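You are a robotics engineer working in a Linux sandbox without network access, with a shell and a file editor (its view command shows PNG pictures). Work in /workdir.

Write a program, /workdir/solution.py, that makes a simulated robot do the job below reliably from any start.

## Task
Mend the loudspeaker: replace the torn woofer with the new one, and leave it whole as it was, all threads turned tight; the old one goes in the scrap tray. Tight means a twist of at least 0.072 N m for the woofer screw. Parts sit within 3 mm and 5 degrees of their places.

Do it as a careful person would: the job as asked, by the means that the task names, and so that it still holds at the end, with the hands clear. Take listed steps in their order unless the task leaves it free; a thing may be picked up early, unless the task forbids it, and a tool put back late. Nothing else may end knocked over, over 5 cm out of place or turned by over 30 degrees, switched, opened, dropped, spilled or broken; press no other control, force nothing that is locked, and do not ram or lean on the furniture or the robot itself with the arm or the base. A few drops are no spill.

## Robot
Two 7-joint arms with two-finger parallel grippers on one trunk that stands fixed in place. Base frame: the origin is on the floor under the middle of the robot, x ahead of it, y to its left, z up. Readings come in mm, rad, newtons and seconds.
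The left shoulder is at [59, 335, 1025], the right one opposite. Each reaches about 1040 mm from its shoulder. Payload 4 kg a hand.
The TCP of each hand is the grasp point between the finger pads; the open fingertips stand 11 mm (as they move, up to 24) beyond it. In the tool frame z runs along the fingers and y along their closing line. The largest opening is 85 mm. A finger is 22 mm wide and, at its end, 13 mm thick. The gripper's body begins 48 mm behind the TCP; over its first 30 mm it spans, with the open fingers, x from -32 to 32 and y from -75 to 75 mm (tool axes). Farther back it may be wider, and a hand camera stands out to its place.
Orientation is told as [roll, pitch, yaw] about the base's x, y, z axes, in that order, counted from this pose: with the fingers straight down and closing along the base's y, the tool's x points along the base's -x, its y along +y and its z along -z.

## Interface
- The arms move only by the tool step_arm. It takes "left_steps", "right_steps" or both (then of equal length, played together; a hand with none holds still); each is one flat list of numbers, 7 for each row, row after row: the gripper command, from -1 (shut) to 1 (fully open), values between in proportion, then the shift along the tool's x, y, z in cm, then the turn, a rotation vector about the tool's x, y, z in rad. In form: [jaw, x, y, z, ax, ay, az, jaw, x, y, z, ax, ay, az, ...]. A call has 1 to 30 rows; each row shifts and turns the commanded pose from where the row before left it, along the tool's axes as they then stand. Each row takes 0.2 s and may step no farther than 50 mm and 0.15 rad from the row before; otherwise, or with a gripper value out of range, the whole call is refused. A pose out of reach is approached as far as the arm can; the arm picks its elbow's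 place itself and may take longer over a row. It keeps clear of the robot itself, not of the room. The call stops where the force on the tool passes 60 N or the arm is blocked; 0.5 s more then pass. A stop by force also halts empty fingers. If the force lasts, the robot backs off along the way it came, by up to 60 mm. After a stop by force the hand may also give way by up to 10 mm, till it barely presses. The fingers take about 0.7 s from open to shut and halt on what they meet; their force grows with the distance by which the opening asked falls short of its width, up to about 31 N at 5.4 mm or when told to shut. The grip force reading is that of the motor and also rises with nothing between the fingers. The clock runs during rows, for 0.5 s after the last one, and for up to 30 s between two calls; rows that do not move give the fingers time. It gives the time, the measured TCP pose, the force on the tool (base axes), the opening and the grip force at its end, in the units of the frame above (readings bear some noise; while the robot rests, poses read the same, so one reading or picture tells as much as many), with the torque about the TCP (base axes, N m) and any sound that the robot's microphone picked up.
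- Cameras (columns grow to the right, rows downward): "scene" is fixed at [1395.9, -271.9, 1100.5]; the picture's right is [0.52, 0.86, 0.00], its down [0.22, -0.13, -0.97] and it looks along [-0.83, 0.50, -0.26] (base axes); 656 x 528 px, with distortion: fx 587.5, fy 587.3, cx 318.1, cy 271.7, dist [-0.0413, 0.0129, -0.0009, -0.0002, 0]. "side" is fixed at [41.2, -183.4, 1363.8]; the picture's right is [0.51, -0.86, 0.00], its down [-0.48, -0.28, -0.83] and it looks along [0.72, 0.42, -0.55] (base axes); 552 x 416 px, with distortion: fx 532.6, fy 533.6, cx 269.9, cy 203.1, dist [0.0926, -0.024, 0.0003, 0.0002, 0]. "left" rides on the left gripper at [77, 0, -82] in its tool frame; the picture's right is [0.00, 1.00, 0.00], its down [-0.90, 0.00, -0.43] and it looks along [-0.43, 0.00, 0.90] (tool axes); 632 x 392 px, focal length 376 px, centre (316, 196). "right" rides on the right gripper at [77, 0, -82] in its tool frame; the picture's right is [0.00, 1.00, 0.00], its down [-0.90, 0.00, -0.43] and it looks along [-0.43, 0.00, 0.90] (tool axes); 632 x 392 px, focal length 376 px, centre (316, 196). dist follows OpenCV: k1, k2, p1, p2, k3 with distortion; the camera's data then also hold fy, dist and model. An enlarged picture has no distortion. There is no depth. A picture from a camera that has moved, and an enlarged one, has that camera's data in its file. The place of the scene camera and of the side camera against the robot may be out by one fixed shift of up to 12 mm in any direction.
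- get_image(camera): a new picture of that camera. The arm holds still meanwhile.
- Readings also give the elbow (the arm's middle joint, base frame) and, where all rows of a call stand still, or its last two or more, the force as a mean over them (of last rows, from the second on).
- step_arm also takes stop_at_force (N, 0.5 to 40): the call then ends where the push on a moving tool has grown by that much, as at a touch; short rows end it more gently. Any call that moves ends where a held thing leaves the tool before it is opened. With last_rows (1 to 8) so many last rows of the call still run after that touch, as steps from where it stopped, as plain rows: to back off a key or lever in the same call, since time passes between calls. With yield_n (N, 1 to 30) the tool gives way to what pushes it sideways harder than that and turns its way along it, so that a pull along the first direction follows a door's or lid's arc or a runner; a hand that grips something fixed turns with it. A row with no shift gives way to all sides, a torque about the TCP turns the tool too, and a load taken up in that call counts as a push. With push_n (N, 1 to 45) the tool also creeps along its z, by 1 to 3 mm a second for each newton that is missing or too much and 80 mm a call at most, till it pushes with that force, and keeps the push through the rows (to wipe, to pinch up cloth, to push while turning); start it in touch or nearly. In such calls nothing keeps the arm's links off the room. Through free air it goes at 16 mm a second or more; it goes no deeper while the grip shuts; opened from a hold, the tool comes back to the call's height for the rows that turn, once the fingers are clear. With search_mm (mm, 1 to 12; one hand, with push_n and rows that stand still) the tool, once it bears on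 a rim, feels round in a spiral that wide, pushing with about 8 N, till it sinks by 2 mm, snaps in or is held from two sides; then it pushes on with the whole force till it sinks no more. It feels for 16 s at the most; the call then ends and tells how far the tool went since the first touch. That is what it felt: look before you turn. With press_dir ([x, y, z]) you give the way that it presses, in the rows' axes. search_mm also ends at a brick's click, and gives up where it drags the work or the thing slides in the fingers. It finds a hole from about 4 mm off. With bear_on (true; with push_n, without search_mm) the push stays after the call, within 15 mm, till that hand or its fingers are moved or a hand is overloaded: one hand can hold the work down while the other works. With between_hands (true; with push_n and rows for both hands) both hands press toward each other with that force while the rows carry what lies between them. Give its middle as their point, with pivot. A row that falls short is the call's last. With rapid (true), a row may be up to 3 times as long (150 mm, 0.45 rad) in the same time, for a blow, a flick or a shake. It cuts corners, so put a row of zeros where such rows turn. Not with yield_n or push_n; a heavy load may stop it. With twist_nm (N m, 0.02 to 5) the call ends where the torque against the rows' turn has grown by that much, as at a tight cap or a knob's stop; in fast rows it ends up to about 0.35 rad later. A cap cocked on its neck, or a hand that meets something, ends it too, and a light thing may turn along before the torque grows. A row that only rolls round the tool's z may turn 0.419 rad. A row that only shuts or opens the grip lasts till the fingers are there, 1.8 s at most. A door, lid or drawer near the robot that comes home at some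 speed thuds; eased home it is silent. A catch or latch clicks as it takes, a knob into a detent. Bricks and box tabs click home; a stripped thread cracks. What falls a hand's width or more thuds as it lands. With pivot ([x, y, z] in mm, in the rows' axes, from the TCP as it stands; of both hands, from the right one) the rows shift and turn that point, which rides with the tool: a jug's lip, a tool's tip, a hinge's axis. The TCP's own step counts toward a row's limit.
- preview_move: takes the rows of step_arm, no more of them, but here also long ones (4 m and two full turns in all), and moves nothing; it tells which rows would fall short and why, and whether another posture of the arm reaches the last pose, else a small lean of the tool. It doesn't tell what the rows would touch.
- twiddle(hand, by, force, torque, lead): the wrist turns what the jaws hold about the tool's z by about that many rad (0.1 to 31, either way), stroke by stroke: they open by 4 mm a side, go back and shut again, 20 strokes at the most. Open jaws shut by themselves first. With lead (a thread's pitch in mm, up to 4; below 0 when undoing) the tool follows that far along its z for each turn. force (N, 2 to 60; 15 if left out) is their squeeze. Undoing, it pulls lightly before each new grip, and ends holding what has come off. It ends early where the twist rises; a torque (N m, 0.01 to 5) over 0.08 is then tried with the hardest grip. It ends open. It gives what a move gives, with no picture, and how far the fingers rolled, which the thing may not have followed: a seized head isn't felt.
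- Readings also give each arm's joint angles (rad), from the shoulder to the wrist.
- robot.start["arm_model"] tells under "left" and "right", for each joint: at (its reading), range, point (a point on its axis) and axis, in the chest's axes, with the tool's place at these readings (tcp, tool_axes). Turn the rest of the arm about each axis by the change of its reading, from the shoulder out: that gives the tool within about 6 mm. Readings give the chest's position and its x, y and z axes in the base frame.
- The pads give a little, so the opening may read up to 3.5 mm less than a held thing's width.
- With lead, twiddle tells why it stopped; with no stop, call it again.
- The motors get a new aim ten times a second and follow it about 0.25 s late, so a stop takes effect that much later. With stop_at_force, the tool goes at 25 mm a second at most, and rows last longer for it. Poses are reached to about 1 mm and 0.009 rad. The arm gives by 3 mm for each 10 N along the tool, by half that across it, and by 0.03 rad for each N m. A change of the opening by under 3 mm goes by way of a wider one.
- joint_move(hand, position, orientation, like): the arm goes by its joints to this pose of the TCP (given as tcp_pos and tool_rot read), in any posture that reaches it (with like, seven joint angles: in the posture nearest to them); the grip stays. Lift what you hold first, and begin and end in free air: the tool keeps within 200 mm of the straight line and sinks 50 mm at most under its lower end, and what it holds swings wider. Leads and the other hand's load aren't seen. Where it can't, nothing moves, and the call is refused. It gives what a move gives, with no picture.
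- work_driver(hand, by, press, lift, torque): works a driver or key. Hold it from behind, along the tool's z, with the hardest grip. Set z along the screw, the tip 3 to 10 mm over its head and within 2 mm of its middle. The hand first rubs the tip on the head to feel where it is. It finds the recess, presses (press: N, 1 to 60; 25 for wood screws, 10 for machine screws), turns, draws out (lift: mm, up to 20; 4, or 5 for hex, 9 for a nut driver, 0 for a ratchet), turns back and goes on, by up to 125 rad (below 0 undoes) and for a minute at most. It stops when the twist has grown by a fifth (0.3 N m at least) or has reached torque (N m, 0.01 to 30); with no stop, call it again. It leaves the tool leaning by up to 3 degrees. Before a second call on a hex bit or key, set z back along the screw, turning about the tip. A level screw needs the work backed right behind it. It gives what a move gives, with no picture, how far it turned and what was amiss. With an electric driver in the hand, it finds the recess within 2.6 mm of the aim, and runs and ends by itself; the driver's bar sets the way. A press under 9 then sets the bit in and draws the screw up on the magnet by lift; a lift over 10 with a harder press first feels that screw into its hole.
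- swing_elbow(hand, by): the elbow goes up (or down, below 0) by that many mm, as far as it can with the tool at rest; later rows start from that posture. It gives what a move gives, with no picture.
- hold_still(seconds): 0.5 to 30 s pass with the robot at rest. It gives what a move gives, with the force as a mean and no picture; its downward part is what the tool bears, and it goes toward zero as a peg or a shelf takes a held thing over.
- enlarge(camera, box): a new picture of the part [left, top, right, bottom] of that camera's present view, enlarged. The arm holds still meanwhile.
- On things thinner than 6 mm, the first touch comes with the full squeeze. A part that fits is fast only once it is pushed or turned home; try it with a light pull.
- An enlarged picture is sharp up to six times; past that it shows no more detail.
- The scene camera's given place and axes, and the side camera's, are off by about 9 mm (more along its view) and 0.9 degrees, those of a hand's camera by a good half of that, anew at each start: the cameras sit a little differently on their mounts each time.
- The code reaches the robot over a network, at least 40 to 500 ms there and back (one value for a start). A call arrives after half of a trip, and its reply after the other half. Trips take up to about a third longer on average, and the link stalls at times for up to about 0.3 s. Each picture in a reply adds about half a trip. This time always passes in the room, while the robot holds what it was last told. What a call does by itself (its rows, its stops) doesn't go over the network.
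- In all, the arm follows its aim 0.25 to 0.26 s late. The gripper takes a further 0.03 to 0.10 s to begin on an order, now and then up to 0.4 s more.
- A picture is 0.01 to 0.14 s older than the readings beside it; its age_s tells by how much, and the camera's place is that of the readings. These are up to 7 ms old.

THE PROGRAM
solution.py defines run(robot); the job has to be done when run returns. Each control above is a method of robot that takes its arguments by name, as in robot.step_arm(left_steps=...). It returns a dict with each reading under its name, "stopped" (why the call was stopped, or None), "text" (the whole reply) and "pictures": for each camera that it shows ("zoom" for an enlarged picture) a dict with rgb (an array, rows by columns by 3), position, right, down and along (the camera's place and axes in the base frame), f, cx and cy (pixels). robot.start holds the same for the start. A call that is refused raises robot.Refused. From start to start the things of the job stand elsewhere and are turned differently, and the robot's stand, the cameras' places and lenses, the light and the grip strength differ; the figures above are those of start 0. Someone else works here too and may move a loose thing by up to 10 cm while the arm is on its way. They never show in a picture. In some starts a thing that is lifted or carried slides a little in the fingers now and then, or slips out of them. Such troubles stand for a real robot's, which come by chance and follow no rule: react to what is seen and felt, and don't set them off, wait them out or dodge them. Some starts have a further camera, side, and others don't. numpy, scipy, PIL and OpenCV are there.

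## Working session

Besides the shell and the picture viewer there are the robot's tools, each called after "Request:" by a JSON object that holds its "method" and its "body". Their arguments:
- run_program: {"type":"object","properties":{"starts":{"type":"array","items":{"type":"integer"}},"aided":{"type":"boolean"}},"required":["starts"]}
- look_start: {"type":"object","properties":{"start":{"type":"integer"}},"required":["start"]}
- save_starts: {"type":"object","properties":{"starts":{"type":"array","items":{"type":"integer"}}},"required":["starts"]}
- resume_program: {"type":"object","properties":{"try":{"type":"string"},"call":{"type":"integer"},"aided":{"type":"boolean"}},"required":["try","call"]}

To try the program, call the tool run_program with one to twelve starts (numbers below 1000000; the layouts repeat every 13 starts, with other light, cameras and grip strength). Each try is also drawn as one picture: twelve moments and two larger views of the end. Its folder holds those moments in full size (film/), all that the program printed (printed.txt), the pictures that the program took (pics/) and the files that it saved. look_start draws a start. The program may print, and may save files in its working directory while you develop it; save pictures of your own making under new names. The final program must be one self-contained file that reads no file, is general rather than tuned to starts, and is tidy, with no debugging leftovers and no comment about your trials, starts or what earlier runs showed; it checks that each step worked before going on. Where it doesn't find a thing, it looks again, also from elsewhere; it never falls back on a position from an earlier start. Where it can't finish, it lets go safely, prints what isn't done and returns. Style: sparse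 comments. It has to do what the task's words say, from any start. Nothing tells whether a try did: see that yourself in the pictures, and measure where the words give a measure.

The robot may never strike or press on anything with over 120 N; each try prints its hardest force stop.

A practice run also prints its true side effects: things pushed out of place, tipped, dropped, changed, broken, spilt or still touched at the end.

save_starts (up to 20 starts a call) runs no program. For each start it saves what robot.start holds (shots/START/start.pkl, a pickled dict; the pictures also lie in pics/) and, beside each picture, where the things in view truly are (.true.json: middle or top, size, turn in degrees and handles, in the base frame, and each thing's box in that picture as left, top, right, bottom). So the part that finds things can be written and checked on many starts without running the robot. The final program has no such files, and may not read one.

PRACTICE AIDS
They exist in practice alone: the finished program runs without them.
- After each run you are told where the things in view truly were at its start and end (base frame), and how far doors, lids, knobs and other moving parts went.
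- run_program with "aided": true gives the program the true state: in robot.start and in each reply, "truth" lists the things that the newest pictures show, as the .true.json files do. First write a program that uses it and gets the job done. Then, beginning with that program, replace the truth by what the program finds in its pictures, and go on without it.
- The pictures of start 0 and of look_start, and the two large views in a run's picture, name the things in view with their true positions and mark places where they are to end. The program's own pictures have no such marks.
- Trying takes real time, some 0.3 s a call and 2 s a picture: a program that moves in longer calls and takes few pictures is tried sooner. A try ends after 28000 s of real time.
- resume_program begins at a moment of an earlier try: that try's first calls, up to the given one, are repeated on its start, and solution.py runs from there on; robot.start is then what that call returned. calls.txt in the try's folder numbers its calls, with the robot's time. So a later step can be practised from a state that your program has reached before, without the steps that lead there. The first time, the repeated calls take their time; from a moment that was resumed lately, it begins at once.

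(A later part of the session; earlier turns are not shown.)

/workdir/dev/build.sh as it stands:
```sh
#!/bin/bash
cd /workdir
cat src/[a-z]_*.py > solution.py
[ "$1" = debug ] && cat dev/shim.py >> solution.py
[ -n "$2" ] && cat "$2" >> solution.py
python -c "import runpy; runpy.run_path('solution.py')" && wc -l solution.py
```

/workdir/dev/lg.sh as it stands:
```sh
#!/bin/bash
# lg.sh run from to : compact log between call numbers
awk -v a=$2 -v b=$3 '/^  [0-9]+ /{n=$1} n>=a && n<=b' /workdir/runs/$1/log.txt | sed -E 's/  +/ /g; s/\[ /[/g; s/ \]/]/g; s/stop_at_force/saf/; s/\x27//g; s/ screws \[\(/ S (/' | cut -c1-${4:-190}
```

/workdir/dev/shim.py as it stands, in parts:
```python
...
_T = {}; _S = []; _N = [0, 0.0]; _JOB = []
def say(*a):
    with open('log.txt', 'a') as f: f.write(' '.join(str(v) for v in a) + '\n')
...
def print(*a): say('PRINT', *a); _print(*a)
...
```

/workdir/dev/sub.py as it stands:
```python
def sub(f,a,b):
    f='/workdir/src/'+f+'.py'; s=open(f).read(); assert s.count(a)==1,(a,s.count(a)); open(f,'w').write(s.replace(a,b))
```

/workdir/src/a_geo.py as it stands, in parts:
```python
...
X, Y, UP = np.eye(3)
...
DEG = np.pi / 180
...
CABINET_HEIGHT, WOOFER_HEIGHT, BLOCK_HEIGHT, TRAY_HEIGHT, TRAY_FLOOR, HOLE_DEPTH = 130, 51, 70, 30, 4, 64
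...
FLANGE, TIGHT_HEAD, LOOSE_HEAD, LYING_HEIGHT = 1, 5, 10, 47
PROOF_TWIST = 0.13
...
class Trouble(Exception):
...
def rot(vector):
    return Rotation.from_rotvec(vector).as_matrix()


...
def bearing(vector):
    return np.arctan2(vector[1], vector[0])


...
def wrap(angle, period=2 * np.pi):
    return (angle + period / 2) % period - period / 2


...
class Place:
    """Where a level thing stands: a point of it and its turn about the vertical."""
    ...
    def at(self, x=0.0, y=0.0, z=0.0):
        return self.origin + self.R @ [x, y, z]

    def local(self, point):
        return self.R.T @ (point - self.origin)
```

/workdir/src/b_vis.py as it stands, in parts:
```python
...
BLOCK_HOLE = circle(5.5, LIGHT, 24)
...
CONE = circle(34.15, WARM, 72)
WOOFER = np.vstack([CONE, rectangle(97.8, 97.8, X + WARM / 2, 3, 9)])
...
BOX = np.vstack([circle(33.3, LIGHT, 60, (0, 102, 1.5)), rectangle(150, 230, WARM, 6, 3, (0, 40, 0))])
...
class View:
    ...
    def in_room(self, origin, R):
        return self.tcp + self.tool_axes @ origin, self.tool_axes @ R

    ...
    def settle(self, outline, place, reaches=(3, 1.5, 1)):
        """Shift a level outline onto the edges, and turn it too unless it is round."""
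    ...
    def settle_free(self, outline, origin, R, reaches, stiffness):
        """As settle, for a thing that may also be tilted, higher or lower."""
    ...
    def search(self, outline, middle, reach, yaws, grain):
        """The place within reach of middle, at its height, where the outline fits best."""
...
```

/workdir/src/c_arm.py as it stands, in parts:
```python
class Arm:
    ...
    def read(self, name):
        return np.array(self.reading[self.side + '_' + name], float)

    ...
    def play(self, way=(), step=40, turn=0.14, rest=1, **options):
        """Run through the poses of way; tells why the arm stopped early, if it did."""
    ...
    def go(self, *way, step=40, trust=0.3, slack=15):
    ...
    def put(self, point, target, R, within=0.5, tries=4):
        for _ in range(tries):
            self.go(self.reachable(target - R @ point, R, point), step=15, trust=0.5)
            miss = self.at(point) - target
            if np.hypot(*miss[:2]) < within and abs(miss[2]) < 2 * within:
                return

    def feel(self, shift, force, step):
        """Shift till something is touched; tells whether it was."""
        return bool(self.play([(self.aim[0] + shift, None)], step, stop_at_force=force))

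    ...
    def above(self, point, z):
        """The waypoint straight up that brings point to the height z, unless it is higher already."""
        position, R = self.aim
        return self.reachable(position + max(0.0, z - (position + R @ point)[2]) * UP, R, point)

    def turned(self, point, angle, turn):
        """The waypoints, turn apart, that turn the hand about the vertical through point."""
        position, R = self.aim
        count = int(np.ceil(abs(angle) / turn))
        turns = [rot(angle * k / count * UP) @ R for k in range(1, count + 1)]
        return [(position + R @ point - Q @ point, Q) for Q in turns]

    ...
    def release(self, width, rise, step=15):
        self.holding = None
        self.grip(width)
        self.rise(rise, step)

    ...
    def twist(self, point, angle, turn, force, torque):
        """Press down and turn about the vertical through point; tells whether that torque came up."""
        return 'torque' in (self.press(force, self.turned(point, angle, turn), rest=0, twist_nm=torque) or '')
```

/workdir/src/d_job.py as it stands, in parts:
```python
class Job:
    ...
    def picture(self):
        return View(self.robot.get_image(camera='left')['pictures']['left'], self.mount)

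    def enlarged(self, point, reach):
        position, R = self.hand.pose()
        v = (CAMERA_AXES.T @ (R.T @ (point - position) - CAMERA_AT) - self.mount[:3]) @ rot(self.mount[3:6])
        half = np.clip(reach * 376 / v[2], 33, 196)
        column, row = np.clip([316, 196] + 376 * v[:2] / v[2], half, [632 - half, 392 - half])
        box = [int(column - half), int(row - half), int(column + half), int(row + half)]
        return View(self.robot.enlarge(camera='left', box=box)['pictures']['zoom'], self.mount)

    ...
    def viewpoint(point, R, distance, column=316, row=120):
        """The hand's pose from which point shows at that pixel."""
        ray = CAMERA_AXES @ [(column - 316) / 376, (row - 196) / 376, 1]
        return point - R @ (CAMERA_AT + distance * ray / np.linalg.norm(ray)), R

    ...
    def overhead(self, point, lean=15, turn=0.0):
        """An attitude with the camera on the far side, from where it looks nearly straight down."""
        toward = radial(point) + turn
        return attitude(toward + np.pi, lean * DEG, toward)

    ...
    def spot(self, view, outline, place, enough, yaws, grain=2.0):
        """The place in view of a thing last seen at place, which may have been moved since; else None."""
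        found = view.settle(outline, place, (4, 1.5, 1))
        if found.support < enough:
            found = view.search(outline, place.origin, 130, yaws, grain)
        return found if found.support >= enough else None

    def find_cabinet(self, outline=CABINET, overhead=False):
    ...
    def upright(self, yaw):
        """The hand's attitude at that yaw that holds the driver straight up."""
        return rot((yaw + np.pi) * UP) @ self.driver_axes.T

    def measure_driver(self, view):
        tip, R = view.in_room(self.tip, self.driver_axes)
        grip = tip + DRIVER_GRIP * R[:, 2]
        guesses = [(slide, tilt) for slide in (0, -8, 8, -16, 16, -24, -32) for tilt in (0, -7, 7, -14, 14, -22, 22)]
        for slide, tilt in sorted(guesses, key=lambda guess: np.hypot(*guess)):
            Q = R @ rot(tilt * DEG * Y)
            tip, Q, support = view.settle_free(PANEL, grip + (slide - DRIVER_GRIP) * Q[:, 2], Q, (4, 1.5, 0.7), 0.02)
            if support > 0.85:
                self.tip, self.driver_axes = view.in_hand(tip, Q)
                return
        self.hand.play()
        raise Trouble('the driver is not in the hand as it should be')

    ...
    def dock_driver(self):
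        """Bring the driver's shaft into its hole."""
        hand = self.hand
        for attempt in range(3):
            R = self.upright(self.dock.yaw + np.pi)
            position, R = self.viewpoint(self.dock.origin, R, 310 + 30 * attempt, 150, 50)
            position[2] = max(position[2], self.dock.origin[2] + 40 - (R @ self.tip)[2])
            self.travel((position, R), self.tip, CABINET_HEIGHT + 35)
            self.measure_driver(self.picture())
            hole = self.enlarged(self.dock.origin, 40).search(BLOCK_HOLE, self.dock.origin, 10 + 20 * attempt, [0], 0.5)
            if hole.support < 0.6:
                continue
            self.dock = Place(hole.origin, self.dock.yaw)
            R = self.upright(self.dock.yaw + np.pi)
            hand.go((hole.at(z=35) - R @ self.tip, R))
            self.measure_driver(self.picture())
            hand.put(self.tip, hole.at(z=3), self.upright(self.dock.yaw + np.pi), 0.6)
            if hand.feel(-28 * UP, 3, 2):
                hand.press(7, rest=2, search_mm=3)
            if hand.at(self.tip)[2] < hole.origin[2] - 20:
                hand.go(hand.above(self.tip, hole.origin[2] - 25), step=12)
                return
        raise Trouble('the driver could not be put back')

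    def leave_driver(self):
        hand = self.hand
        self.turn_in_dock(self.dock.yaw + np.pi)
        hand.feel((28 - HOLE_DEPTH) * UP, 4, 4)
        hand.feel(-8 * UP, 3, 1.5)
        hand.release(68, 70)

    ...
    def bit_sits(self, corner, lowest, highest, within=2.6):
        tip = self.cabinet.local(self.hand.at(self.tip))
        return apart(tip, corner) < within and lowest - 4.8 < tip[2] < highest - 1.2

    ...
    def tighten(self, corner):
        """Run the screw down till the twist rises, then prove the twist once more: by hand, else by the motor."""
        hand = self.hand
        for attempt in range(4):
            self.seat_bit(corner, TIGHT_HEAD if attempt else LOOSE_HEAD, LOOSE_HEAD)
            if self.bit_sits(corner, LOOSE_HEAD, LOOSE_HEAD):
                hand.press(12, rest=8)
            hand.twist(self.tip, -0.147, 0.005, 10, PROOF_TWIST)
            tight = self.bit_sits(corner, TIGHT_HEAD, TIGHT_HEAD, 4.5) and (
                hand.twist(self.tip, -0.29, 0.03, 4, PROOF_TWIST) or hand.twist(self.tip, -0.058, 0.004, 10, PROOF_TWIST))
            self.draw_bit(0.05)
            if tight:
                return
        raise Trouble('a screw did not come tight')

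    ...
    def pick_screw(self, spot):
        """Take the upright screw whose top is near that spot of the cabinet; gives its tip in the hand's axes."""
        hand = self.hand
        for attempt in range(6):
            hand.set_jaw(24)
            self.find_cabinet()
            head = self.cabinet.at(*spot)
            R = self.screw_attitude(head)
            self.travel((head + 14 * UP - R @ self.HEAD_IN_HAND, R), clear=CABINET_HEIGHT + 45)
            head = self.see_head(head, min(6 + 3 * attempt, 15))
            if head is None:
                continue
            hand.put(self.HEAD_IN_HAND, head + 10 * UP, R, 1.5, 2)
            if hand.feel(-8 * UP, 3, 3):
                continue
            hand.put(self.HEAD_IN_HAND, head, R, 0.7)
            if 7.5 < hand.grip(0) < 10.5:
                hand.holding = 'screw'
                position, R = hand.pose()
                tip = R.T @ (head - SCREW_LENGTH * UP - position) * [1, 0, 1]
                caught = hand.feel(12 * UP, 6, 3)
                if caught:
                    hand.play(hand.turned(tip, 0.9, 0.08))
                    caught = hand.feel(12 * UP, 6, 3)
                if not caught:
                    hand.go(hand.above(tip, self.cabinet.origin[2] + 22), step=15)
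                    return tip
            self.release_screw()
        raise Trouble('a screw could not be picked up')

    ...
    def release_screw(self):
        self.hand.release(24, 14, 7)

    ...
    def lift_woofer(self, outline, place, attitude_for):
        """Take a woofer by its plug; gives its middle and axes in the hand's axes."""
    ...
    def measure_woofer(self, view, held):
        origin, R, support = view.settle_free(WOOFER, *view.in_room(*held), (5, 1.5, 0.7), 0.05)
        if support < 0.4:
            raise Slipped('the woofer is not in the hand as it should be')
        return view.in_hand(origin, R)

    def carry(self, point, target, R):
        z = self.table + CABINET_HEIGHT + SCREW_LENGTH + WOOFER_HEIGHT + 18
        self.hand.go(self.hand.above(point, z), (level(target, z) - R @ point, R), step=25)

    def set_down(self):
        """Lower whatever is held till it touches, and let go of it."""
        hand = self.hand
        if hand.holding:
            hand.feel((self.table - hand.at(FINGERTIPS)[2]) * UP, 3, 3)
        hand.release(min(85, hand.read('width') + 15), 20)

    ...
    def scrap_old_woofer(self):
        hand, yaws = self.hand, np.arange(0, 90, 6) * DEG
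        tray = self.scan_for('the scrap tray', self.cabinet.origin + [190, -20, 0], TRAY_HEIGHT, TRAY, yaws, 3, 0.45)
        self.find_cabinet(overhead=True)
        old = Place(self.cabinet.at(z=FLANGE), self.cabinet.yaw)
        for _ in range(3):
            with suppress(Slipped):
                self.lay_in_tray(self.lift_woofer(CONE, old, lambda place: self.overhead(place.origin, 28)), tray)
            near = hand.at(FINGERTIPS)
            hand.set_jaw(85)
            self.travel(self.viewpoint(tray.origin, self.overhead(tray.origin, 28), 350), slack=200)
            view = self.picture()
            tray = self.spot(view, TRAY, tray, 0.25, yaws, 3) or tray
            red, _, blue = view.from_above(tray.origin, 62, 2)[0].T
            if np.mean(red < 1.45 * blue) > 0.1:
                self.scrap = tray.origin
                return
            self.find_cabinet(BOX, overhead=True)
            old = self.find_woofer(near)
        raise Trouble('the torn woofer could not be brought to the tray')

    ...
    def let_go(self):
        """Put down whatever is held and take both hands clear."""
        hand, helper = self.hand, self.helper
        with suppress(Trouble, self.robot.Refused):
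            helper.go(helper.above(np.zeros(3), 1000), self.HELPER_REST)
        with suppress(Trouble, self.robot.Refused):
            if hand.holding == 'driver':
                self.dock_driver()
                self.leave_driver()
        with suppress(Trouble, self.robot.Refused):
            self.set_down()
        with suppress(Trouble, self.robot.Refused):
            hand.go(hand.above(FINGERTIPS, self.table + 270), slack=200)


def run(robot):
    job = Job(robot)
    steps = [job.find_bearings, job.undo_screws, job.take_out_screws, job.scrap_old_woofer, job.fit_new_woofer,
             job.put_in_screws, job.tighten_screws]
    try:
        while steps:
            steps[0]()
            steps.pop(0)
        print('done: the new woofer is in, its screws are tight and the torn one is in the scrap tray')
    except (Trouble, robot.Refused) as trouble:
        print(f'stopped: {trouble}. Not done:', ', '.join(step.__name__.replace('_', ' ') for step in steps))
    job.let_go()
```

```bash
cd /workdir; cp -r src src_v42; python - <<'E'
exec(open('/workdir/dev/sub.py').read())
sub('d_job',"""        self.hand.play()
        raise Trouble('the driver is not in the hand as it should be')""","""        self.hand.play()  # a fresh reading tells whether it has slipped out
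        raise Trouble('the driver is not in the hand as it should be')""")
sub('d_job',"""        for attempt in range(3):
            R = self.upright(self.dock.yaw + np.pi)
            position, R = self.viewpoint(self.dock.origin, R, 310 + 30 * attempt, 150, 50)""","""        for attempt, reach in enumerate((10, 30, 110, 30)):
            R = self.upright(self.dock.yaw + np.pi)
            position, R = self.viewpoint(self.dock.origin, R, 310 + 30 * (attempt % 3), 150, 50)""")
sub('d_job',"""            hole = self.enlarged(self.dock.origin, 40).search(BLOCK_HOLE, self.dock.origin, 10 + 20 * attempt, [0], 0.5)
""","""            hole = self.enlarged(self.dock.origin, 30 + reach).search(BLOCK_HOLE, self.dock.origin, reach, [0], 0.5)
""")
sub('d_job',"""            tight = self.bit_sits(corner, TIGHT_HEAD, TIGHT_HEAD, 4.5) and (
                hand.twist(self.tip, -0.29, 0.03, 4, PROOF_TWIST) or hand.twist(self.tip, -0.058, 0.004, 10, PROOF_TWIST))
""","""            tight = self.bit_sits(corner, TIGHT_HEAD, TIGHT_HEAD, 4.5) and (
                hand.twist(self.tip, -0.29, 0.03, 4, PROOF_TWIST)
                or hand.twist(self.tip, -0.058, 0.004, 10, PROOF_TWIST))
""")
sub('d_job',"""                caught = hand.feel(12 * UP, 6, 3)
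                if caught:
                    hand.play(hand.turned(tip, 0.9, 0.08))
                    caught = hand.feel(12 * UP, 6, 3)
                if not caught:
                    hand.go(hand.above(tip, self.cabinet.origin[2] + 22), step=15)
                    return tip
            self.release_screw()
""","""                with suppress(Slipped):
                    caught = hand.feel(12 * UP, 6, 3)
                    if caught:
                        hand.play(hand.turned(tip, 0.9, 0.08))
                        caught = hand.feel(12 * UP, 6, 3)
                    if not caught:
                        hand.go(hand.above(tip, self.cabinet.origin[2] + 22), step=15)
                        return tip
            self.release_screw()
""")
sub('d_job',"""        with suppress(Trouble, self.robot.Refused):
            helper.go(helper.above(np.zeros(3), 1000), self.HELPER_REST)
        with suppress(Trouble, self.robot.Refused):
            if hand.holding == 'driver':
                self.dock_driver()
                self.leave_driver()
        with suppress(Trouble, self.robot.Refused):
            self.set_down()
        with suppress(Trouble, self.robot.Refused):
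""","""        with suppress(Exception):
            helper.go(helper.above(np.zeros(3), 1000), self.HELPER_REST)
        with suppress(Exception):
            if hand.holding == 'driver':
                self.dock_driver()
                self.leave_driver()
        with suppress(Exception):
            self.set_down()
        with suppress(Exception):
""")
sub('d_job',"except (Trouble, robot.Refused) as trouble:","except Exception as trouble:")
E
cat > dev/x9.py <<'E'


def _seat(j, held, offset, force, step):
    hand, nominal = j.hand, j.overhead(j.cabinet.origin)
    def square(held):
        yaw = bearing(nominal @ held[1][:, 0])
        return rot((yaw + wrap(j.cabinet.yaw - yaw, np.pi / 2)) * UP) @ held[1].T
    j.carry(held[0], j.cabinet.origin, square(held))
    view = j.picture(); held = j.measure_woofer(view, held)
    j.cabinet = j.spot(view, BOX, j.cabinet, 0.25, [j.cabinet.yaw]) or j.cabinet
    goal, R = j.cabinet.at(z=FLANGE), square(held)
    hand.put(held[0], goal + (WOOFER_HEIGHT + 5) * UP, R, 1.0, 2)
    hand.feel((6 - WOOFER_HEIGHT) * UP, 3, 4)
    hand.put(held[0], goal + j.cabinet.R @ offset + 5 * UP, R, 0.4)
    p = hand.at(held[0]) - goal; T0 = hand.read('torque'); F0 = hand.read('force')
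    touched = hand.feel(-6 * UP, force, step)
    a = hand.at(held[0]) - goal; T1 = hand.read('torque'); F1 = hand.read('force')
    view = j.picture()
    o, Q, sup = view.settle_free(WOOFER, *view.in_room(*held), (3, 1.5, 0.7), 0.05); t1 = _T['new woofer']
    hand.release(34, 45)
    cone = j.find_cabinet(overhead=True).settle(CONE, Place(j.cabinet.at(z=FLANGE), 0)); t = _T['new woofer']
    say('#SEAT f', force, step, 'off', offset[:2], 'put', p[:2], 'touch', int(touched), a, 'dF %.1f' % (F1 - F0)[2], 'dT', (T1 - T0)[:2], 'seen z %.2f' % (o - goal)[2], 'tilt', Q[:2, 2] / DEG, 'held', t1['centre'][2], t1['tilt'], 'free', t['centre'][2], t['tilt'], 'cone', j.cabinet.local(cone.origin)[:2], '%.2f' % cone.support)
def _r(robot):
    j = Job(robot); hand = j.hand; rng = np.random.default_rng(int(abs(robot.start['left_tcp_pos'][0] * 1000 + robot.start['right_tcp_pos'][1] * 10)))
    try:
        for step in j.find_bearings, j.undo_screws, j.take_out_screws, j.scrap_old_woofer, j.fit_new_woofer: step()
        for force, step in (3, 1.2), (2, 1.2), (1.5, 0.6):
            for offset in (0, 0, 0), (1.3, 0, 0), (-1.3, 0, 0), (0, rng.choice([-1.3, 1.3]), 0):
                held = j.lift_woofer(CONE, Place(j.cabinet.at(z=FLANGE), j.cabinet.yaw), lambda p: j.overhead(p.origin))
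                _seat(j, held, np.array(offset, float), force, step)
        print('done')
    except (Trouble, robot.Refused) as e:
        print('stopped', e)
    j.let_go()
_run = _r
E
dev/build.sh debug dev/x9.py
```

```text
1262 solution.py
```

Request:
{"method": "run_program", "body": {"starts": [207,208,209,210,211], "aided": true}}

```text
start 207: the program ran to its end; ended at 729 s after 491 calls; force stops 0; side effects: none; picture: runs/043_start207/film.png
truly, at the start (base frame, mm): spare loudspeaker middle [646.0, 226.0, 806.0], turned -5.0 degrees; new woofer middle [409.0, 104.0, 773.0], turned -173.0 degrees; woofer screw middle [600.0, 150.0, 867.0], turned -5.0 degrees; woofer screw middle [607.0, 228.0, 867.0], turned -5.0 degrees; woofer screw middle [677.0, 143.0, 867.0], turned -5.0 degrees; woofer screw middle [684.0, 221.0, 867.0], turned -5.0 degrees; torn woofer middle [642.0, 186.0, 853.0], turned -5.0 degrees; scrap tray top [835.0, 125.0, 744.0], turned 0.0 degrees; electric cross screwdriver middle [353.0, 263.0, 899.0], turned 15.0 degrees; cross screwdriver middle [434.0, 284.0, 841.0], turned 15.0 degrees; way bar (green end pushed in: it drives in; red: o middle [352.0, 268.0, 848.0], slid to -5.0 (shut -5.0, open 5.0); electric cross screwdriver shaft middle [353.0, 262.0, 795.0], turned to -0.0 degrees (shut 0.0, open 360.0); tool block middle [394.0, 273.0, 775.0], turned 15.0 degrees
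truly, at the end (base frame, mm): spare loudspeaker middle [646.0, 226.0, 806.0], turned -5.0 degrees; new woofer middle [642.0, 184.0, 855.0], turned 175.0 degrees; woofer screw middle [595.0, 277.0, 878.0], turned 163.0 degrees; woofer screw middle [600.0, 326.0, 878.0], turned 178.0 degrees; woofer screw middle [704.0, 266.0, 878.0], turned 174.0 degrees; woofer screw middle [709.0, 316.0, 878.0], turned 163.0 degrees; torn woofer middle [818.0, 130.0, 777.0], turned -6.0 degrees; scrap tray top [835.0, 125.0, 744.0], turned 0.0 degrees; cross screwdriver middle [433.0, 284.0, 841.0], turned 15.0 degrees; electric cross screwdriver middle [354.0, 265.0, 899.0], turned 16.0 degrees; way bar (green end pushed in: it drives in; red: o middle [352.0, 269.0, 848.0], slid to -5.0 (shut -5.0, open 5.0); tool block middle [394.0, 273.0, 775.0], turned 15.0 degrees; electric cross screwdriver shaft middle [353.0, 263.0, 795.0], turned to 16529.5 degrees (shut 0.0, open 360.0); leaflet middle [770.0, 472.0, 873.0], turned -3.0 degrees; scrap tray middle [835.0, 125.0, 755.0], turned 0.0 degrees; screw stand middle [861.0, 295.0, 746.0], turned 16.0 degrees
truly, parts that move: way bar (green end pushed in: it drives in; red: o slides from -5 (shut) to 5 (open) mm: -5 at the start, -5 to -5 on the way, -5 at the end; electric cross screwdriver shaft turns from 0 (shut) to 360 (open) degrees: -0 at the start, -0.4 to 16529.5 on the way, 16529.5 at the end
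done

start 208: the program ran to its end; ended at 348 s after 217 calls; force stops 0; side effects: none; picture: runs/043_start208/film.png
truly, at the start (base frame, mm): spare loudspeaker middle [666.0, 184.0, 806.0], turned 2.0 degrees; new woofer middle [462.0, 99.0, 773.0], turned -99.0 degrees; woofer screw middle [630.0, 104.0, 867.0], turned 2.0 degrees; woofer screw middle [627.0, 182.0, 867.0], turned 2.0 degrees; woofer screw middle [708.0, 106.0, 867.0], turned 2.0 degrees; woofer screw middle [705.0, 184.0, 867.0], turned 2.0 degrees; torn woofer middle [667.0, 144.0, 853.0], turned 2.0 degrees; scrap tray top [885.0, 125.0, 744.0], turned 0.0 degrees; electric cross screwdriver middle [426.0, 289.0, 899.0], turned -8.0 degrees; cross screwdriver middle [509.0, 276.0, 841.0], turned -8.0 degrees; way bar (green end pushed in: it drives in; red: o middle [427.0, 293.0, 848.0], slid to -5.0 (shut -5.0, open 5.0); tool block middle [468.0, 282.0, 775.0], turned -8.0 degrees
truly, at the end (base frame, mm): spare loudspeaker middle [666.0, 184.0, 806.0], turned 2.0 degrees; new woofer middle [535.0, 124.0, 773.0], turned -85.0 degrees; woofer screw middle [610.0, 228.0, 878.0], turned 75.0 degrees; woofer screw middle [608.0, 278.0, 878.0], turned -52.0 degrees; woofer screw middle [721.0, 232.0, 878.0], turned 113.0 degrees; woofer screw middle [718.0, 282.0, 878.0], turned -74.0 degrees; torn woofer middle [867.0, 129.0, 777.0], turned 4.0 degrees; scrap tray top [885.0, 125.0, 744.0], turned 0.0 degrees
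truly, parts that move: way bar (green end pushed in: it drives in; red: o slides from -5 (shut) to 5 (open) mm: -5 at the start, -5 to -5 on the way, -5 at the end; electric cross screwdriver shaft turns from 0 (shut) to 360 (open) degrees: -0 at the start, -0.3 to 16551.2 on the way, 16551.2 at the end
stopped the loudspeaker is nowhere to be seen

start 209: the program ran to its end; ended at 772 s after 491 calls; force stops 0; side effects: none; picture: runs/043_start209/film.png
truly, at the start (base frame, mm): spare loudspeaker middle [634.0, 93.0, 806.0], turned 2.0 degrees; new woofer middle [437.0, -4.0, 773.0], turned 90.0 degrees; woofer screw middle [597.0, 13.0, 867.0], turned 2.0 degrees; woofer screw middle [595.0, 91.0, 867.0], turned 2.0 degrees; woofer screw middle [675.0, 15.0, 867.0], turned 2.0 degrees; woofer screw middle [673.0, 93.0, 867.0], turned 2.0 degrees; torn woofer middle [635.0, 53.0, 853.0], turned 2.0 degrees; scrap tray top [835.0, 25.0, 744.0], turned 0.0 degrees; electric cross screwdriver middle [362.0, 232.0, 899.0], turned 5.0 degrees; cross screwdriver middle [445.0, 238.0, 841.0], turned 5.0 degrees; way bar (green end pushed in: it drives in; red: o middle [361.0, 237.0, 848.0], slid to -5.0 (shut -5.0, open 5.0); electric cross screwdriver shaft middle [362.0, 231.0, 795.0], turned to -0.0 degrees (shut 0.0, open 360.0); tool block middle [404.0, 235.0, 775.0], turned 5.0 degrees
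truly, at the end (base frame, mm): spare loudspeaker middle [634.0, 93.0, 806.0], turned 2.0 degrees; new woofer middle [635.0, 52.0, 855.0], turned 92.0 degrees; woofer screw middle [578.0, 139.0, 878.0], turned -26.0 degrees; woofer screw middle [577.0, 189.0, 878.0], turned 41.0 degrees; woofer screw middle [687.0, 141.0, 878.0], turned 168.0 degrees; woofer screw middle [687.0, 191.0, 878.0], turned -23.0 degrees; torn woofer middle [818.0, 32.0, 777.0], turned 6.0 degrees; scrap tray top [835.0, 25.0, 744.0], turned 0.0 degrees; cross screwdriver middle [445.0, 238.0, 841.0], turned 5.0 degrees; electric cross screwdriver middle [364.0, 229.0, 899.0], turned 6.0 degrees; way bar (green end pushed in: it drives in; red: o middle [362.0, 235.0, 849.0], slid to -5.0 (shut -5.0, open 5.0); tool block middle [404.0, 235.0, 775.0], turned 5.0 degrees; electric cross screwdriver shaft middle [362.0, 231.0, 795.0], turned to 16640.9 degrees (shut 0.0, open 360.0); scrap tray middle [835.0, 25.0, 755.0], turned 0.0 degrees; leaflet middle [816.0, 370.0, 873.0], turned -6.0 degrees; screw stand middle [855.0, 183.0, 746.0], turned -7.0 degrees
truly, parts that move: way bar (green end pushed in: it drives in; red: o slides from -5 (shut) to 5 (open) mm: -5 at the start, -5 to -5 on the way, -5 at the end; electric cross screwdriver shaft turns from 0 (shut) to 360 (open) degrees: -0 at the start, -0 to 16641.1 on the way, 16640.9 at the end
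done

start 210: the program ran to its end; ended at 680 s after 486 calls; force stops 0; side effects: none; picture: runs/043_start210/film.png
truly, at the start (base frame, mm): spare loudspeaker middle [627.0, 62.0, 806.0], turned 3.0 degrees; new woofer middle [450.0, 13.0, 773.0], turned 150.0 degrees; woofer screw middle [593.0, -19.0, 867.0], turned 3.0 degrees; woofer screw middle [589.0, 58.0, 867.0], turned 3.0 degrees; woofer screw middle [671.0, -15.0, 867.0], turned 3.0 degrees; woofer screw middle [666.0, 63.0, 867.0], turned 3.0 degrees; torn woofer middle [630.0, 22.0, 853.0], turned 3.0 degrees; scrap tray top [835.0, 25.0, 744.0], turned 0.0 degrees; electric cross screwdriver middle [353.0, 166.0, 899.0], turned 34.0 degrees; cross screwdriver middle [423.0, 211.0, 841.0], turned 34.0 degrees; way bar (green end pushed in: it drives in; red: o middle [350.0, 169.0, 848.0], slid to -5.0 (shut -5.0, open 5.0); electric cross screwdriver shaft middle [353.0, 165.0, 795.0], turned to -0.0 degrees (shut 0.0, open 360.0); tool block middle [388.0, 188.0, 775.0], turned 34.0 degrees
truly, at the end (base frame, mm): spare loudspeaker middle [628.0, 62.0, 806.0], turned 3.0 degrees; new woofer middle [630.0, 19.0, 855.0], turned -176.0 degrees; woofer screw middle [571.0, 105.0, 878.0], turned 43.0 degrees; woofer screw middle [568.0, 154.0, 878.0], turned -65.0 degrees; woofer screw middle [680.0, 111.0, 878.0], turned -18.0 degrees; woofer screw middle [678.0, 160.0, 878.0], turned 25.0 degrees; torn woofer middle [818.0, 31.0, 777.0], turned 10.0 degrees; scrap tray top [835.0, 25.0, 744.0], turned 0.0 degrees; cross screwdriver middle [422.0, 211.0, 841.0], turned 34.0 degrees; electric cross screwdriver middle [354.0, 165.0, 899.0], turned 34.0 degrees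; way bar (green end pushed in: it drives in; red: o middle [351.0, 169.0, 848.0], slid to -5.0 (shut -5.0, open 5.0); electric cross screwdriver shaft middle [353.0, 164.0, 795.0], turned to 16109.0 degrees (shut 0.0, open 360.0); tool block middle [388.0, 188.0, 775.0], turned 34.0 degrees; scrap tray middle [835.0, 25.0, 755.0], turned 0.0 degrees; screw stand middle [867.0, 182.0, 746.0], turned 4.0 degrees; leaflet middle [868.0, 351.0, 873.0], turned -7.0 degrees
truly, parts that move: way bar (green end pushed in: it drives in; red: o slides from -5 (shut) to 5 (open) mm: -5 at the start, -5 to -5 on the way, -5 at the end; electric cross screwdriver shaft turns from 0 (shut) to 360 (open) degrees: -0 at the start, -0 to 16109 on the way, 16109 at the end
done

start 211: the program ran to its end; ended at 309 s after 180 calls; force stops 0; side effects: none; picture: runs/043_start211/film.png
truly, at the start (base frame, mm): spare loudspeaker middle [682.0, 142.0, 806.0], turned 0.0 degrees; new woofer middle [503.0, 65.0, 773.0], turned -152.0 degrees; woofer screw middle [643.0, 63.0, 867.0], turned 0.0 degrees; woofer screw middle [643.0, 141.0, 867.0], turned 0.0 degrees; woofer screw middle [721.0, 63.0, 867.0], turned 0.0 degrees; woofer screw middle [721.0, 141.0, 867.0], turned 0.0 degrees; torn woofer middle [682.0, 102.0, 853.0], turned 0.0 degrees; scrap tray top [885.0, 75.0, 744.0], turned 0.0 degrees; electric cross screwdriver middle [439.0, 231.0, 899.0], turned 22.0 degrees; way bar (green end pushed in: it drives in; red: o middle [438.0, 236.0, 848.0], slid to -5.0 (shut -5.0, open 5.0); cross screwdriver middle [517.0, 261.0, 841.0], turned 22.0 degrees; electric cross screwdriver shaft middle [439.0, 231.0, 795.0], turned to -0.0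 degrees (shut 0.0, open 360.0); tool block middle [479.0, 246.0, 775.0], turned 22.0 degrees
truly, at the end (base frame, mm): spare loudspeaker middle [682.0, 142.0, 806.0], turned 0.0 degrees; new woofer middle [503.0, 65.0, 773.0], turned -152.0 degrees; woofer screw middle [622.0, 183.0, 874.0], turned -45.0 degrees; woofer screw middle [626.0, 237.0, 878.0], turned 30.0 degrees; woofer screw middle [737.0, 189.0, 878.0], turned 121.0 degrees; woofer screw middle [738.0, 239.0, 878.0], turned 47.0 degrees; torn woofer middle [682.0, 103.0, 853.0], turned 0.0 degrees; scrap tray top [885.0, 75.0, 744.0], turned 0.0 degrees; cross screwdriver middle [517.0, 262.0, 841.0], turned 22.0 degrees; electric cross screwdriver middle [441.0, 234.0, 899.0], turned 22.0 degrees; tool block middle [479.0, 246.0, 775.0], turned 22.0 degrees; leaflet middle [826.0, 439.0, 873.0], turned 6.0 degrees; scrap tray middle [885.0, 75.0, 755.0], turned 0.0 degrees; screw stand middle [904.0, 243.0, 746.0], turned 24.0 degrees
truly, parts that move: way bar (green end pushed in: it drives in; red: o slides from -5 (shut) to 5 (open) mm: -5 at the start, -5 to -5 on the way, -5 at the end; electric cross screwdriver shaft turns from 0 (shut) to 360 (open) degrees: -0 at the start, -0.1 to 16357.2 on the way, 16357.2 at the end
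stopped the screw is not in the hand as it should be
```

```bash
cd /workdir; dev/lg.sh 043_start208 182 220 200
```

```text
 182 get_image fit_new_woofer/scan_for/scan
# search WOOFER [461.72 99.02 790.83] 80.6 sup 0.88
 183 288 fit_new_woofer/lift_woofer l 29 [455.9 99.7 848.1] F [-0.3 0.4 -1.] Tz 0.02 w 34.1 j 2.03 -0.05 
 184 get_image fit_new_woofer/lift_woofer
# settle WOOFER [462.06 99.04 790.83] 80.6 sup 0.80
# settle WOOFER [462.44 98.75 794.33] 78.3 sup 0.28
# search WOOFER [462.44 98.72 794.33] 78.4 sup 0.28
 185 290 fit_new_woofer/lift_woofer l 2 [456.6 100.4 836.4] F [1.3 0.2 -0.3] Tz 0.02 w 34.1 j 2.04 -0.05 
 186 292 fit_new_woofer/lift_woofer l 6 {saf: 4} [457.4 100.9 816.] F [-0.5 0.3 -0.3] Tz 0.0 w 34.1 j 2.06 -0.04 
 187 293 fit_new_woofer/lift_woofer l 2 [457.4 100.9 814.3] F [0.2 -0.6 -0.6] Tz -0.01 w 34.1 j 2.06 -0.04 
 188 294 fit_new_woofer/lift_woofer l 2 [457.9 101.8 814.4] F [0.1 -0.1 0.1] Tz -0.02 w 34.1 j 2.06 -0.04 
 189 295 fit_new_woofer/lift_woofer l 2 [456.4 101.4 814.] F [-0.3 0.3 -0.3] Tz 0.01 w 34.1 j 2.07 -0.05 
# put miss [-0.59 -0.46 -0.05]
 190 296 fit_new_woofer/lift_woofer l 4 [456.5 101.7 814.] F [-0.3 0.2 0.] Tz 0.06 w 19.6 j 2.07 -0.05 
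 191 298 fit_new_woofer/lift_woofer l 5 {saf: 14} [457.6 101.7 825.1] F [0.3 0.3 -3.8] Tz 0.01 w 19.6 j 2.06 -0.04 
 192 300 fit_new_woofer/lift_woofer l 6 [456.4 102.3 875.9] F [-0.3 0. -3.7] Tz 0.03 w 19.6 j 2.01 -0.04 
 193 303 fit_new_woofer/seat_woofer/carry l 15 [600.4 134. 977.9] F [-0.2 1.1 -0.6] Tz -0.02 w 0.0 j 1.45 0.03 !! [heard: thud, stopped in row 13 (left hand): the held thing left the tool; the command
 194 304 fit_new_woofer/set_down l 4 [599.9 133. 978.] F [-1.3 1. -0.5] Tz -0.01 w 14.8 j 1.45 0.03 
 195 306 fit_new_woofer/set_down l 3 [599.3 133.1 998.5] F [0.5 -0.1 0.] Tz 0.03 w 14.8 j 1.41 0.02 
 196 307 fit_new_woofer/find_cabinet l 5 [610.9 196.6 1021.4] F [0.6 0.2 0.] Tz 0.02 w 14.8 j 1.39 0.05 
 197 get_image fit_new_woofer/find_cabinet
# settle BOX [667.27 143.73 869.83] 1.8 sup 0.38
# search BOX [667.25 143.73 869.83] 1.8 sup 0.39
 198 310 fit_new_woofer/find_cabinet l 4 [611. 197.2 1061.5] F [-0.4 -0.3 -0.1] Tz 0.01 w 14.8 j 1.29 0.04 
 199 get_image fit_new_woofer/find_cabinet
# settle BOX [667.56 144. 869.83] 1.8 sup 0.38
# search BOX [667.56 144. 869.83] 1.8 sup 0.39
 200 318 fit_new_woofer/find_cabinet/scan_for/scan l 25 [527. 64.2 1139.1] F [0.9 -0.7 -0.9] Tz 0.0 w 14.8 j 0.98 2.35 
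 201 get_image fit_new_woofer/find_cabinet/scan_for/scan
# search BOX [566.35 142.01 869.83] 266.6 sup 0.12
 202 322 fit_new_woofer/find_cabinet/scan_for/scan l 7 [492.1 -62.6 1124.5] F [-1.1 0.8 0.5] Tz 0.01 w 14.8 j 1.00 2.26 
 203 get_image fit_new_woofer/find_cabinet/scan_for/scan
# search BOX [766.15 131.1 869.83] 88.7 sup 0.13
 204 325 fit_new_woofer/find_cabinet/scan_for/scan l 6 [453.8 34.3 1150.] F [-0.7 0.1 -0.5] Tz -0.01 w 14.8 j 0.98 2.40 
 205 get_image fit_new_woofer/find_cabinet/scan_for/scan
# search BOX [699.65 149.63 869.83] 20.4 sup 0.36
 206 329 fit_new_woofer/find_cabinet/scan_for/scan l 7 [601.9 33.8 1111.3] F [0. -0.6 -0.3] Tz 0.02 w 14.8 j 1.01 2.22 
 207 get_image fit_new_woofer/find_cabinet/scan_for/scan
# search BOX [765.57 141.58 869.83] 94.2 sup 0.18
 208 332 fit_new_woofer/find_cabinet/scan_for/scan l 7 [549.5 182.1 1145.1] F [-0.9 0.1 0.3] Tz 0.01 w 14.8 j 0.98 2.41 
 209 get_image fit_new_woofer/find_cabinet/scan_for/scan
# search BOX [766.93 145.03 869.83] 90.8 sup 0.26
 210 337 fit_new_woofer/find_cabinet/scan_for/scan l 10 [571.9 -89.2 1091.3] F [-0.2 0.1 -0.7] Tz -0.03 w 14.8 j 1.03 2.11 
 211 get_image fit_new_woofer/find_cabinet/scan_for/scan
# search BOX [964.31 78.41 869.83] 319.0 sup 0.23
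 212 341 fit_new_woofer/find_cabinet/scan_for/scan l 8 [411. -90.9 1135.] F [-0.5 -0.9 -0.2] Tz 0.03 w 14.8 j 0.99 2.29 
 213 get_image fit_new_woofer/find_cabinet/scan_for/scan
# search BOX [568.45 84.5 869.83] 300.5 sup 0.18
PRINT stopped the loudspeaker is nowhere to be seen
 214 344 let_go r 3 [350. -429.9 1150.2] F [-0.5 0.5 -0.2] Tz -0.02 w 85.0 j 1.55 2.48 
 215 345 let_go/set_down l 4 [411.3 -90.8 1134.8] F [0. 0.3 -0.3] Tz 0.0 w 29.8 j 0.99 2.29 
 216 346 let_go/set_down l 3 [412. -90.4 1154.7] F [0.9 0.1 0.1] Tz 0.0 w 29.8 j 0.92 2.31 
 217 348 let_go l 2 [412. -90.4 1154.5] F [-0.2 -0.3 0.3] Tz 0.0 w 29.8 j 0.92 2.31 
```

```bash
cd /workdir; dev/lg.sh 043_start211 160 182 260; grep -h "#SEAT" runs/043_*/log.txt | sed -E 's/ +/ /g; s/\[ /[/g; s/#SEAT //' | sort -s -k2,2
```

```text
 160 enlarge park_screw/see_head
# settle SCREW_HEAD [737.51 188.82 886.39] 0.0 sup 0.81
# head [0.26 0.62] true (array([-0.25, 0.8 , -0.39]), 0, 121.0)
 161 281 park_screw/pick_screw/find_cabinet l 7 [657.9 134.6 1029.4] F [-0.1 -0.6 0.7] Tz -0.03 w 23.6 j 1.01 2.26 
 162 get_image park_screw/pick_screw/find_cabinet
# settle CABINET [682.16 102.1 870.39] 0.1 sup 0.68
# cabinet [682.16 102.1 870.39] 0.10 sup 0.68 err [0.16 0.1 0.39] 0.0 S ([-39.2, -39.0, 1.6], 0), ([-54.9, 135.0, 7.6], 0), ([55.0, 86.8, 7.6], 0), ([56.1, 136.8, 7.6], 0)]
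 163 283 park_screw/pick_screw l 6 [644. 64.3 911.3] F [0.2 0. -0.3] Tz 0.0 w 23.6 j 1.26 2.13 
 164 enlarge park_screw/pick_screw/see_head
# settle SCREW_HEAD [643.07 63.94 880.39] 0.0 sup 0.81
# head [-0.16 0.9] true (array([-0.23, -0.03, -0.39]), 0, -86.0)
 165 285 park_screw/pick_screw l 2 [643.2 65. 908.8] F [0. 0.3 -0.4] Tz -0.04 w 23.6 j 1.27 2.12 
# put miss [0.87 1.11 0.36]
 166 287 park_screw/pick_screw l 4 {saf: 3} [643.3 65.4 901.2] F [0.6 -0.3 -0.3] Tz 0.01 w 23.6 j 1.28 2.12 
 167 288 park_screw/pick_screw l 2 [643. 64.4 899.5] F [-0.8 -0.3 -1.] Tz -0.02 w 23.6 j 1.28 2.11 
 168 289 park_screw/pick_screw l 2 [642.3 64.9 898.5] F [-0.2 0.2 0.1] Tz 0.01 w 23.6 j 1.30 2.10 
 169 290 park_screw/pick_screw l 2 [642.2 64.7 898.6] F [-0.4 0.9 -0.8] Tz 0.01 w 23.6 j 1.29 2.11 
 170 291 park_screw/pick_screw l 2 [642.3 64.8 898.6] F [0. -0.1 -0.1] Tz 0.01 w 23.6 j 1.29 2.11 
# put miss [-0.03 0.91 0.16]
 171 293 park_screw/pick_screw l 4 [642.4 63.5 898.6] F [-0.4 -1.6 -0.7] Tz -0.04 w 9.2 j 1.29 2.10 
 172 295 park_screw/pick_screw l 5 {saf: 6} [643.5 64.7 910.3] F [0.5 1. -0.1] Tz 0.02 w 9.2 j 1.27 2.12 
 173 296 park_screw/pick_screw l 3 [643.3 64.8 926.1] F [-0.2 0.2 0.3] Tz 0.02 w 9.2 j 1.25 2.14 
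 174 300 park_screw/carry_screw l 12 [626.9 187.2 914.7] F [-0.1 -1.1 0.7] Tz -0.01 w 8.9 j 1.29 1.44 
 175 enlarge park_screw/carry_screw/see_head
# settle SCREW_HEAD [617.24 177.98 896.49] 0.0 sup 0.16
# head None true (array([-0.27, -0.88, 1.51]), 11, -45.0)
PRINT stopped the screw is not in the hand as it should be
 176 302 let_go r 3 [349.9 -429.9 1149.8] F [0.4 0.1 0.2] Tz -0.01 w 85.2 j 1.54 2.48 
 177 304 let_go/set_down l 30 {saf: 3} [626.5 187.3 903.2] F [-0.5 -0.6 0.] Tz 0.04 w 8.9 j 1.31 1.43 !! [TOUCH]
 178 305 let_go/set_down l 4 [626.4 187.1 903.] F [-0.3 -0.2 1.4] Tz 0.01 w 23.5 j 1.31 1.43 
 179 307 let_go/set_down l 3 [625.8 187.3 923.6] F [0.2 0.1 0.] Tz 0.02 w 23.5 j 1.28 1.45 
 180 308 let_go l 4 [625.8 187.6 1031.4] F [0.1 -0.3 -0.3] Tz -0.08 w 23.5 j 1.07 1.58 
f 1.5 0.6 off [0. 0.] put [0.07 0.3 ] touch 1 [-0.71 -0.16 -0.08] dF 1.6 dT [0.03 -0.03] seen z 3.12 tilt [-0.41 5.42] held 854.0 0 free 853.0 0 cone [-0.57 0.33] 1.00
f 1.5 0.6 off [1.3 0. ] put [1.39 -0.7 ] touch 1 [1.29 -0.5 1.1 ] dF 1.1 dT [-0.06 0.03] seen z 2.07 tilt [-2.77 1.25] held 855.0 2 free 855.0 2 cone [1.67 -0.55] 1.00
f 1.5 0.6 off [-1.3 0. ] put [-1.13 0.42] touch 1 [-0.53 0.52 2.29] dF -0.5 dT [0. -0.03] seen z 5.34 tilt [0.38 5.69] held 856.0 1 free 853.0 0 cone [-0.32 0.79] 1.00
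f 1.5 0.6 off [0. -1.3] put [-0.36 -1.12] touch 1 [0.34 -1.32 1.85] dF 2.2 dT [-0.09 0.05] seen z 2.70 tilt [0.21 -4.35] held 856.0 1 free 855.0 2 cone [0.38 -1.16] 1.00
f 1.5 0.6 off [0. 0.] put [0.57 0.25] touch 1 [0.44 0.54 -0.32] dF 1.9 dT [-0.04 0.07] seen z 2.66 tilt [-0.29 0.2 ] held 854.0 0 free 853.0 0 cone [0.42 0.91] 1.00
f 1.5 0.6 off [1.3 0. ] put [1.1 -0.06] touch 1 [0.98 -0.19 2.14] dF 1.1 dT [0.01 0. ] seen z 3.66 tilt [-0.9 0.72] held 856.0 1 free 855.0 2 cone [1.59 -0.4 ] 0.75
f 1.5 0.6 off [-1.3 0. ] put [-1.26 -0.18] touch 1 [-1.09 -0.45 2.85] dF 2.3 dT [-0.06 0.06] seen z 6.50 tilt [-0.31 3.48] held 857.0 0 free 853.0 0 cone [-0.62 -0.01] 1.00
f 1.5 0.6 off [0. -1.3] put [-0.36 -1.16] touch 1 [0.13 -1.5 2.6 ] dF 1.6 dT [-0.09 -0.03] seen z 3.07 tilt [0.43 0.28] held 856.0 1 free 855.0 2 cone [0.26 -1.41] 0.61
f 1.5 0.6 off [0. 0.] put [-0.06 -0.02] touch 1 [0.95 -0.57 1.56] dF 0.6 dT [0. -0.03] seen z 2.44 tilt [-0.77 0.31] held 856.0 1 free 855.0 2 cone [1.67 -0.59] 0.60
f 1.5 0.6 off [1.3 0. ] put [1.01 0.26] touch 1 [1.63 0.09 1.99] dF 1.6 dT [0.07 -0.04] seen z 3.31 tilt [-1.31 0.68] held 856.0 1 free 855.0 2 cone [1.97 -0.02] 0.64
f 1.5 0.6 off [-1.3 0. ] put [-1.22 -0. ] touch 1 [-0.86 0.12 2.23] dF -0.2 dT [0.07 -0.01] seen z 4.94 tilt [-1.19 2.56] held 857.0 0 free 853.0 0 cone [-0.52 0.7 ] 1.00
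f 1.5 0.6 off [0. -1.3] put [-0.92 -1.16] touch 1 [0.18 -1.96 2.17] dF 0.6 dT [-0.04 0.08] seen z 3.61 tilt [-0.59 -0.19] held 856.0 0 free 855.0 2 cone [0.08 -2.11] 0.60
f 2 1.2 off [0. 0.] put [0.15 -0.28] touch 1 [0.09 -0.17 -0.26] dF 1.6 dT [0.03 -0.04] seen z 2.48 tilt [-1.31 4.32] held 854.0 0 free 853.0 0 cone [0.04 0.62] 1.00
f 2 1.2 off [1.3 0. ] put [2.16 0.22] touch 1 [1.76 0.34 2.64] dF 1.2 dT [0. 0.03] seen z 4.50 tilt [-0.88 1.63] held 857.0 0 free 855.0 2 cone [2.46 0.22] 1.00
f 2 1.2 off [-1.3 0. ] put [-1.42 -0.18] touch 1 [-2.01 0.15 1.09] dF 1.4 dT [0.05 -0.03] seen z 2.70 tilt [0.02 1.22] held 855.0 2 free 855.0 2 cone [-2.7 0.22] 1.00
f 2 1.2 off [0. 1.3] put [-0.55 1.26] touch 1 [0.26 1.19 2.23] dF 2.0 dT [0.04 -0.01] seen z 6.12 tilt [-0.42 4.98] held 856.0 0 free 855.0 2 cone [0.18 1.46] 1.00
f 2 1.2 off [0. 0.] put [-0.27 -0.01] touch 1 [1.58 -0.21 2.24] dF 1.7 dT [0.03 -0.06] seen z 3.70 tilt [-1.22 1.21] held 856.0 1 free 855.0 2 cone [2.4 -0.24] 0.69
f 2 1.2 off [1.3 0. ] put [1.07 0.14] touch 1 [1.77 -0.46 2.23] dF 0.7 dT [0.06 -0.07] seen z 3.65 tilt [-0.63 0.56] held 856.0 1 free 855.0 2 cone [1.99 -0.41] 0.81
f 2 1.2 off [-1.3 0. ] put [-1.6 0.22] touch 1 [-0.92 0.08 2.73] dF 0.8 dT [-0.05 0.04] seen z 6.86 tilt [-0.45 4.78] held 857.0 0 free 855.0 2 cone [-0.42 0.32] 0.71
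f 2 1.2 off [0. 1.3] put [0.23 0.67] touch 1 [0.5 0.9 2.15] dF 0.6 dT [0.07 -0.1 ] seen z 4.91 tilt [-2.29 0.17] held 856.0 1 free 855.0 2 cone [0.67 0.93] 0.97
f 2 1.2 off [0. 0.] put [-0.09 0.35] touch 0 [0.22 0.77 -0.58] dF 0.3 dT [0. 0.] seen z 1.82 tilt [-1.98 1.48] held 854.0 0 free 853.0 0 cone [0.47 0.8 ] 1.00
f 2 1.2 off [1.3 0. ] put [1.2 0.17] touch 1 [1.52 0.41 1.51] dF 1.2 dT [0.04 -0.07] seen z 3.76 tilt [-1.45 0.45] held 856.0 1 free 855.0 2 cone [2.05 0.28] 0.67
f 2 1.2 off [-1.3 0. ] put [-0.92 -0. ] touch 0 [-0.76 0.02 -0.5 ] dF 0.6 dT [0.03 0.06] seen z 1.58 tilt [0.01 -0.09] held 854.0 0 free 853.0 0 cone [-0.62 0.24] 1.00
f 2 1.2 off [0. 1.3] put [0.32 1.98] touch 1 [0.64 1.62 1.77] dF 1.4 dT [0.12 0.01] seen z 4.46 tilt [-2.48 -0.96] held 856.0 1 free 855.0 2 cone [0.84 1.6 ] 0.75
f 3 1.2 off [0. 0.] put [0.17 0.13] touch 0 [-0.33 -0.17 -0.4 ] dF 0.5 dT [0.01 -0.02] seen z 2.74 tilt [-0.84 4.68] held 854.0 0 free 853.0 0 cone [-0.07 0.36] 1.00
f 3 1.2 off [1.3 0. ] put [1.15 -0.33] touch 1 [1.69 -0.79 2.87] dF 0.9 dT [-0.08 -0.03] seen z 4.20 tilt [-1.94 -0.01] held 857.0 0 free 856.0 0 cone [2.53 -0.84] 0.71
f 3 1.2 off [-1.3 0. ] put [-1.33 0.05] touch 0 [-0.73 -0.15 -0.39] dF 0.5 dT [0.03 -0.04] seen z 3.19 tilt [-0.71 5.66] held 854.0 0 free 853.0 0 cone [-0.56 0.34] 1.00
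f 3 1.2 off [0. 1.3] put [-0.12 1.13] touch 1 [0.78 0.75 1.92] dF 1.9 dT [0.04 -0.09] seen z 4.65 tilt [-0.76 -0.4 ] held 856.0 1 free 855.0 2 cone [0.48 0.94] 1.00
f 3 1.2 off [0. 0.] put [-0.04 -0.21] touch 1 [0.15 0.4 -0.61] dF 3.5 dT [-0.15 0.02] seen z 2.04 tilt [0.03 0.06] held 853.0 0 free 853.0 0 cone [0.29 0.41] 1.00
f 3 1.2 off [1.3 0. ] put [0.75 -0. ] touch 1 [2.49 -0.58 1.94] dF 1.0 dT [0.02 -0.12] seen z 1.99 tilt [-1.66 -0.24] held 856.0 1 free 855.0 2 cone [3.3 -0.79] 0.75
f 3 1.2 off [-1.3 0. ] put [-1.15 0.25] touch 0 [-0.61 0.13 -0.35] dF 1.8 dT [0.06 0.03] seen z 2.08 tilt [0.2 -0.29] held 854.0 0 free 853.0 0 cone [-0.44 0.57] 1.00
f 3 1.2 off [0. 1.3] put [0.32 1.19] touch 1 [0.42 1.2 2.57] dF 1.2 dT [0.06 -0.1 ] seen z 5.82 tilt [-2.17 2.19] held 856.0 0 free 855.0 2 cone [0.91 0.84] 0.94
f 3 1.2 off [0. 0.] put [-0.08 0.43] touch 0 [-0.51 -0.52 -0.72] dF 1.1 dT [-0.06 0.03] seen z 2.08 tilt [-2.35 1.68] held 854.0 0 free 853.0 0 cone [-0.15 -0.19] 1.00
f 3 1.2 off [1.3 0. ] put [0.19 1.17] touch 0 [0.79 -0.37 -0.24] dF 0.3 dT [0.07 0.05] seen z 1.75 tilt [-1.24 1.15] held 854.0 1 free 853.0 0 cone [0.55 0.17] 1.00
f 3 1.2 off [-1.3 0. ] put [-1.68 -0.15] touch 1 [-1.45 -0.52 2.32] dF 0.8 dT [-0.09 0.05] seen z 5.78 tilt [-1.1 3.48] held 856.0 0 free 855.0 2 cone [-0.96 0.18] 0.79
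f 3 1.2 off [0. 1.3] put [-0.38 0.54] touch 1 [-0.8 0.81 2.39] dF 1.2 dT [-0.08 0.08] seen z 4.64 tilt [-0.18 -0.72] held 856.0 0 free 855.0 2 cone [-0.06 0.81] 0.79
```

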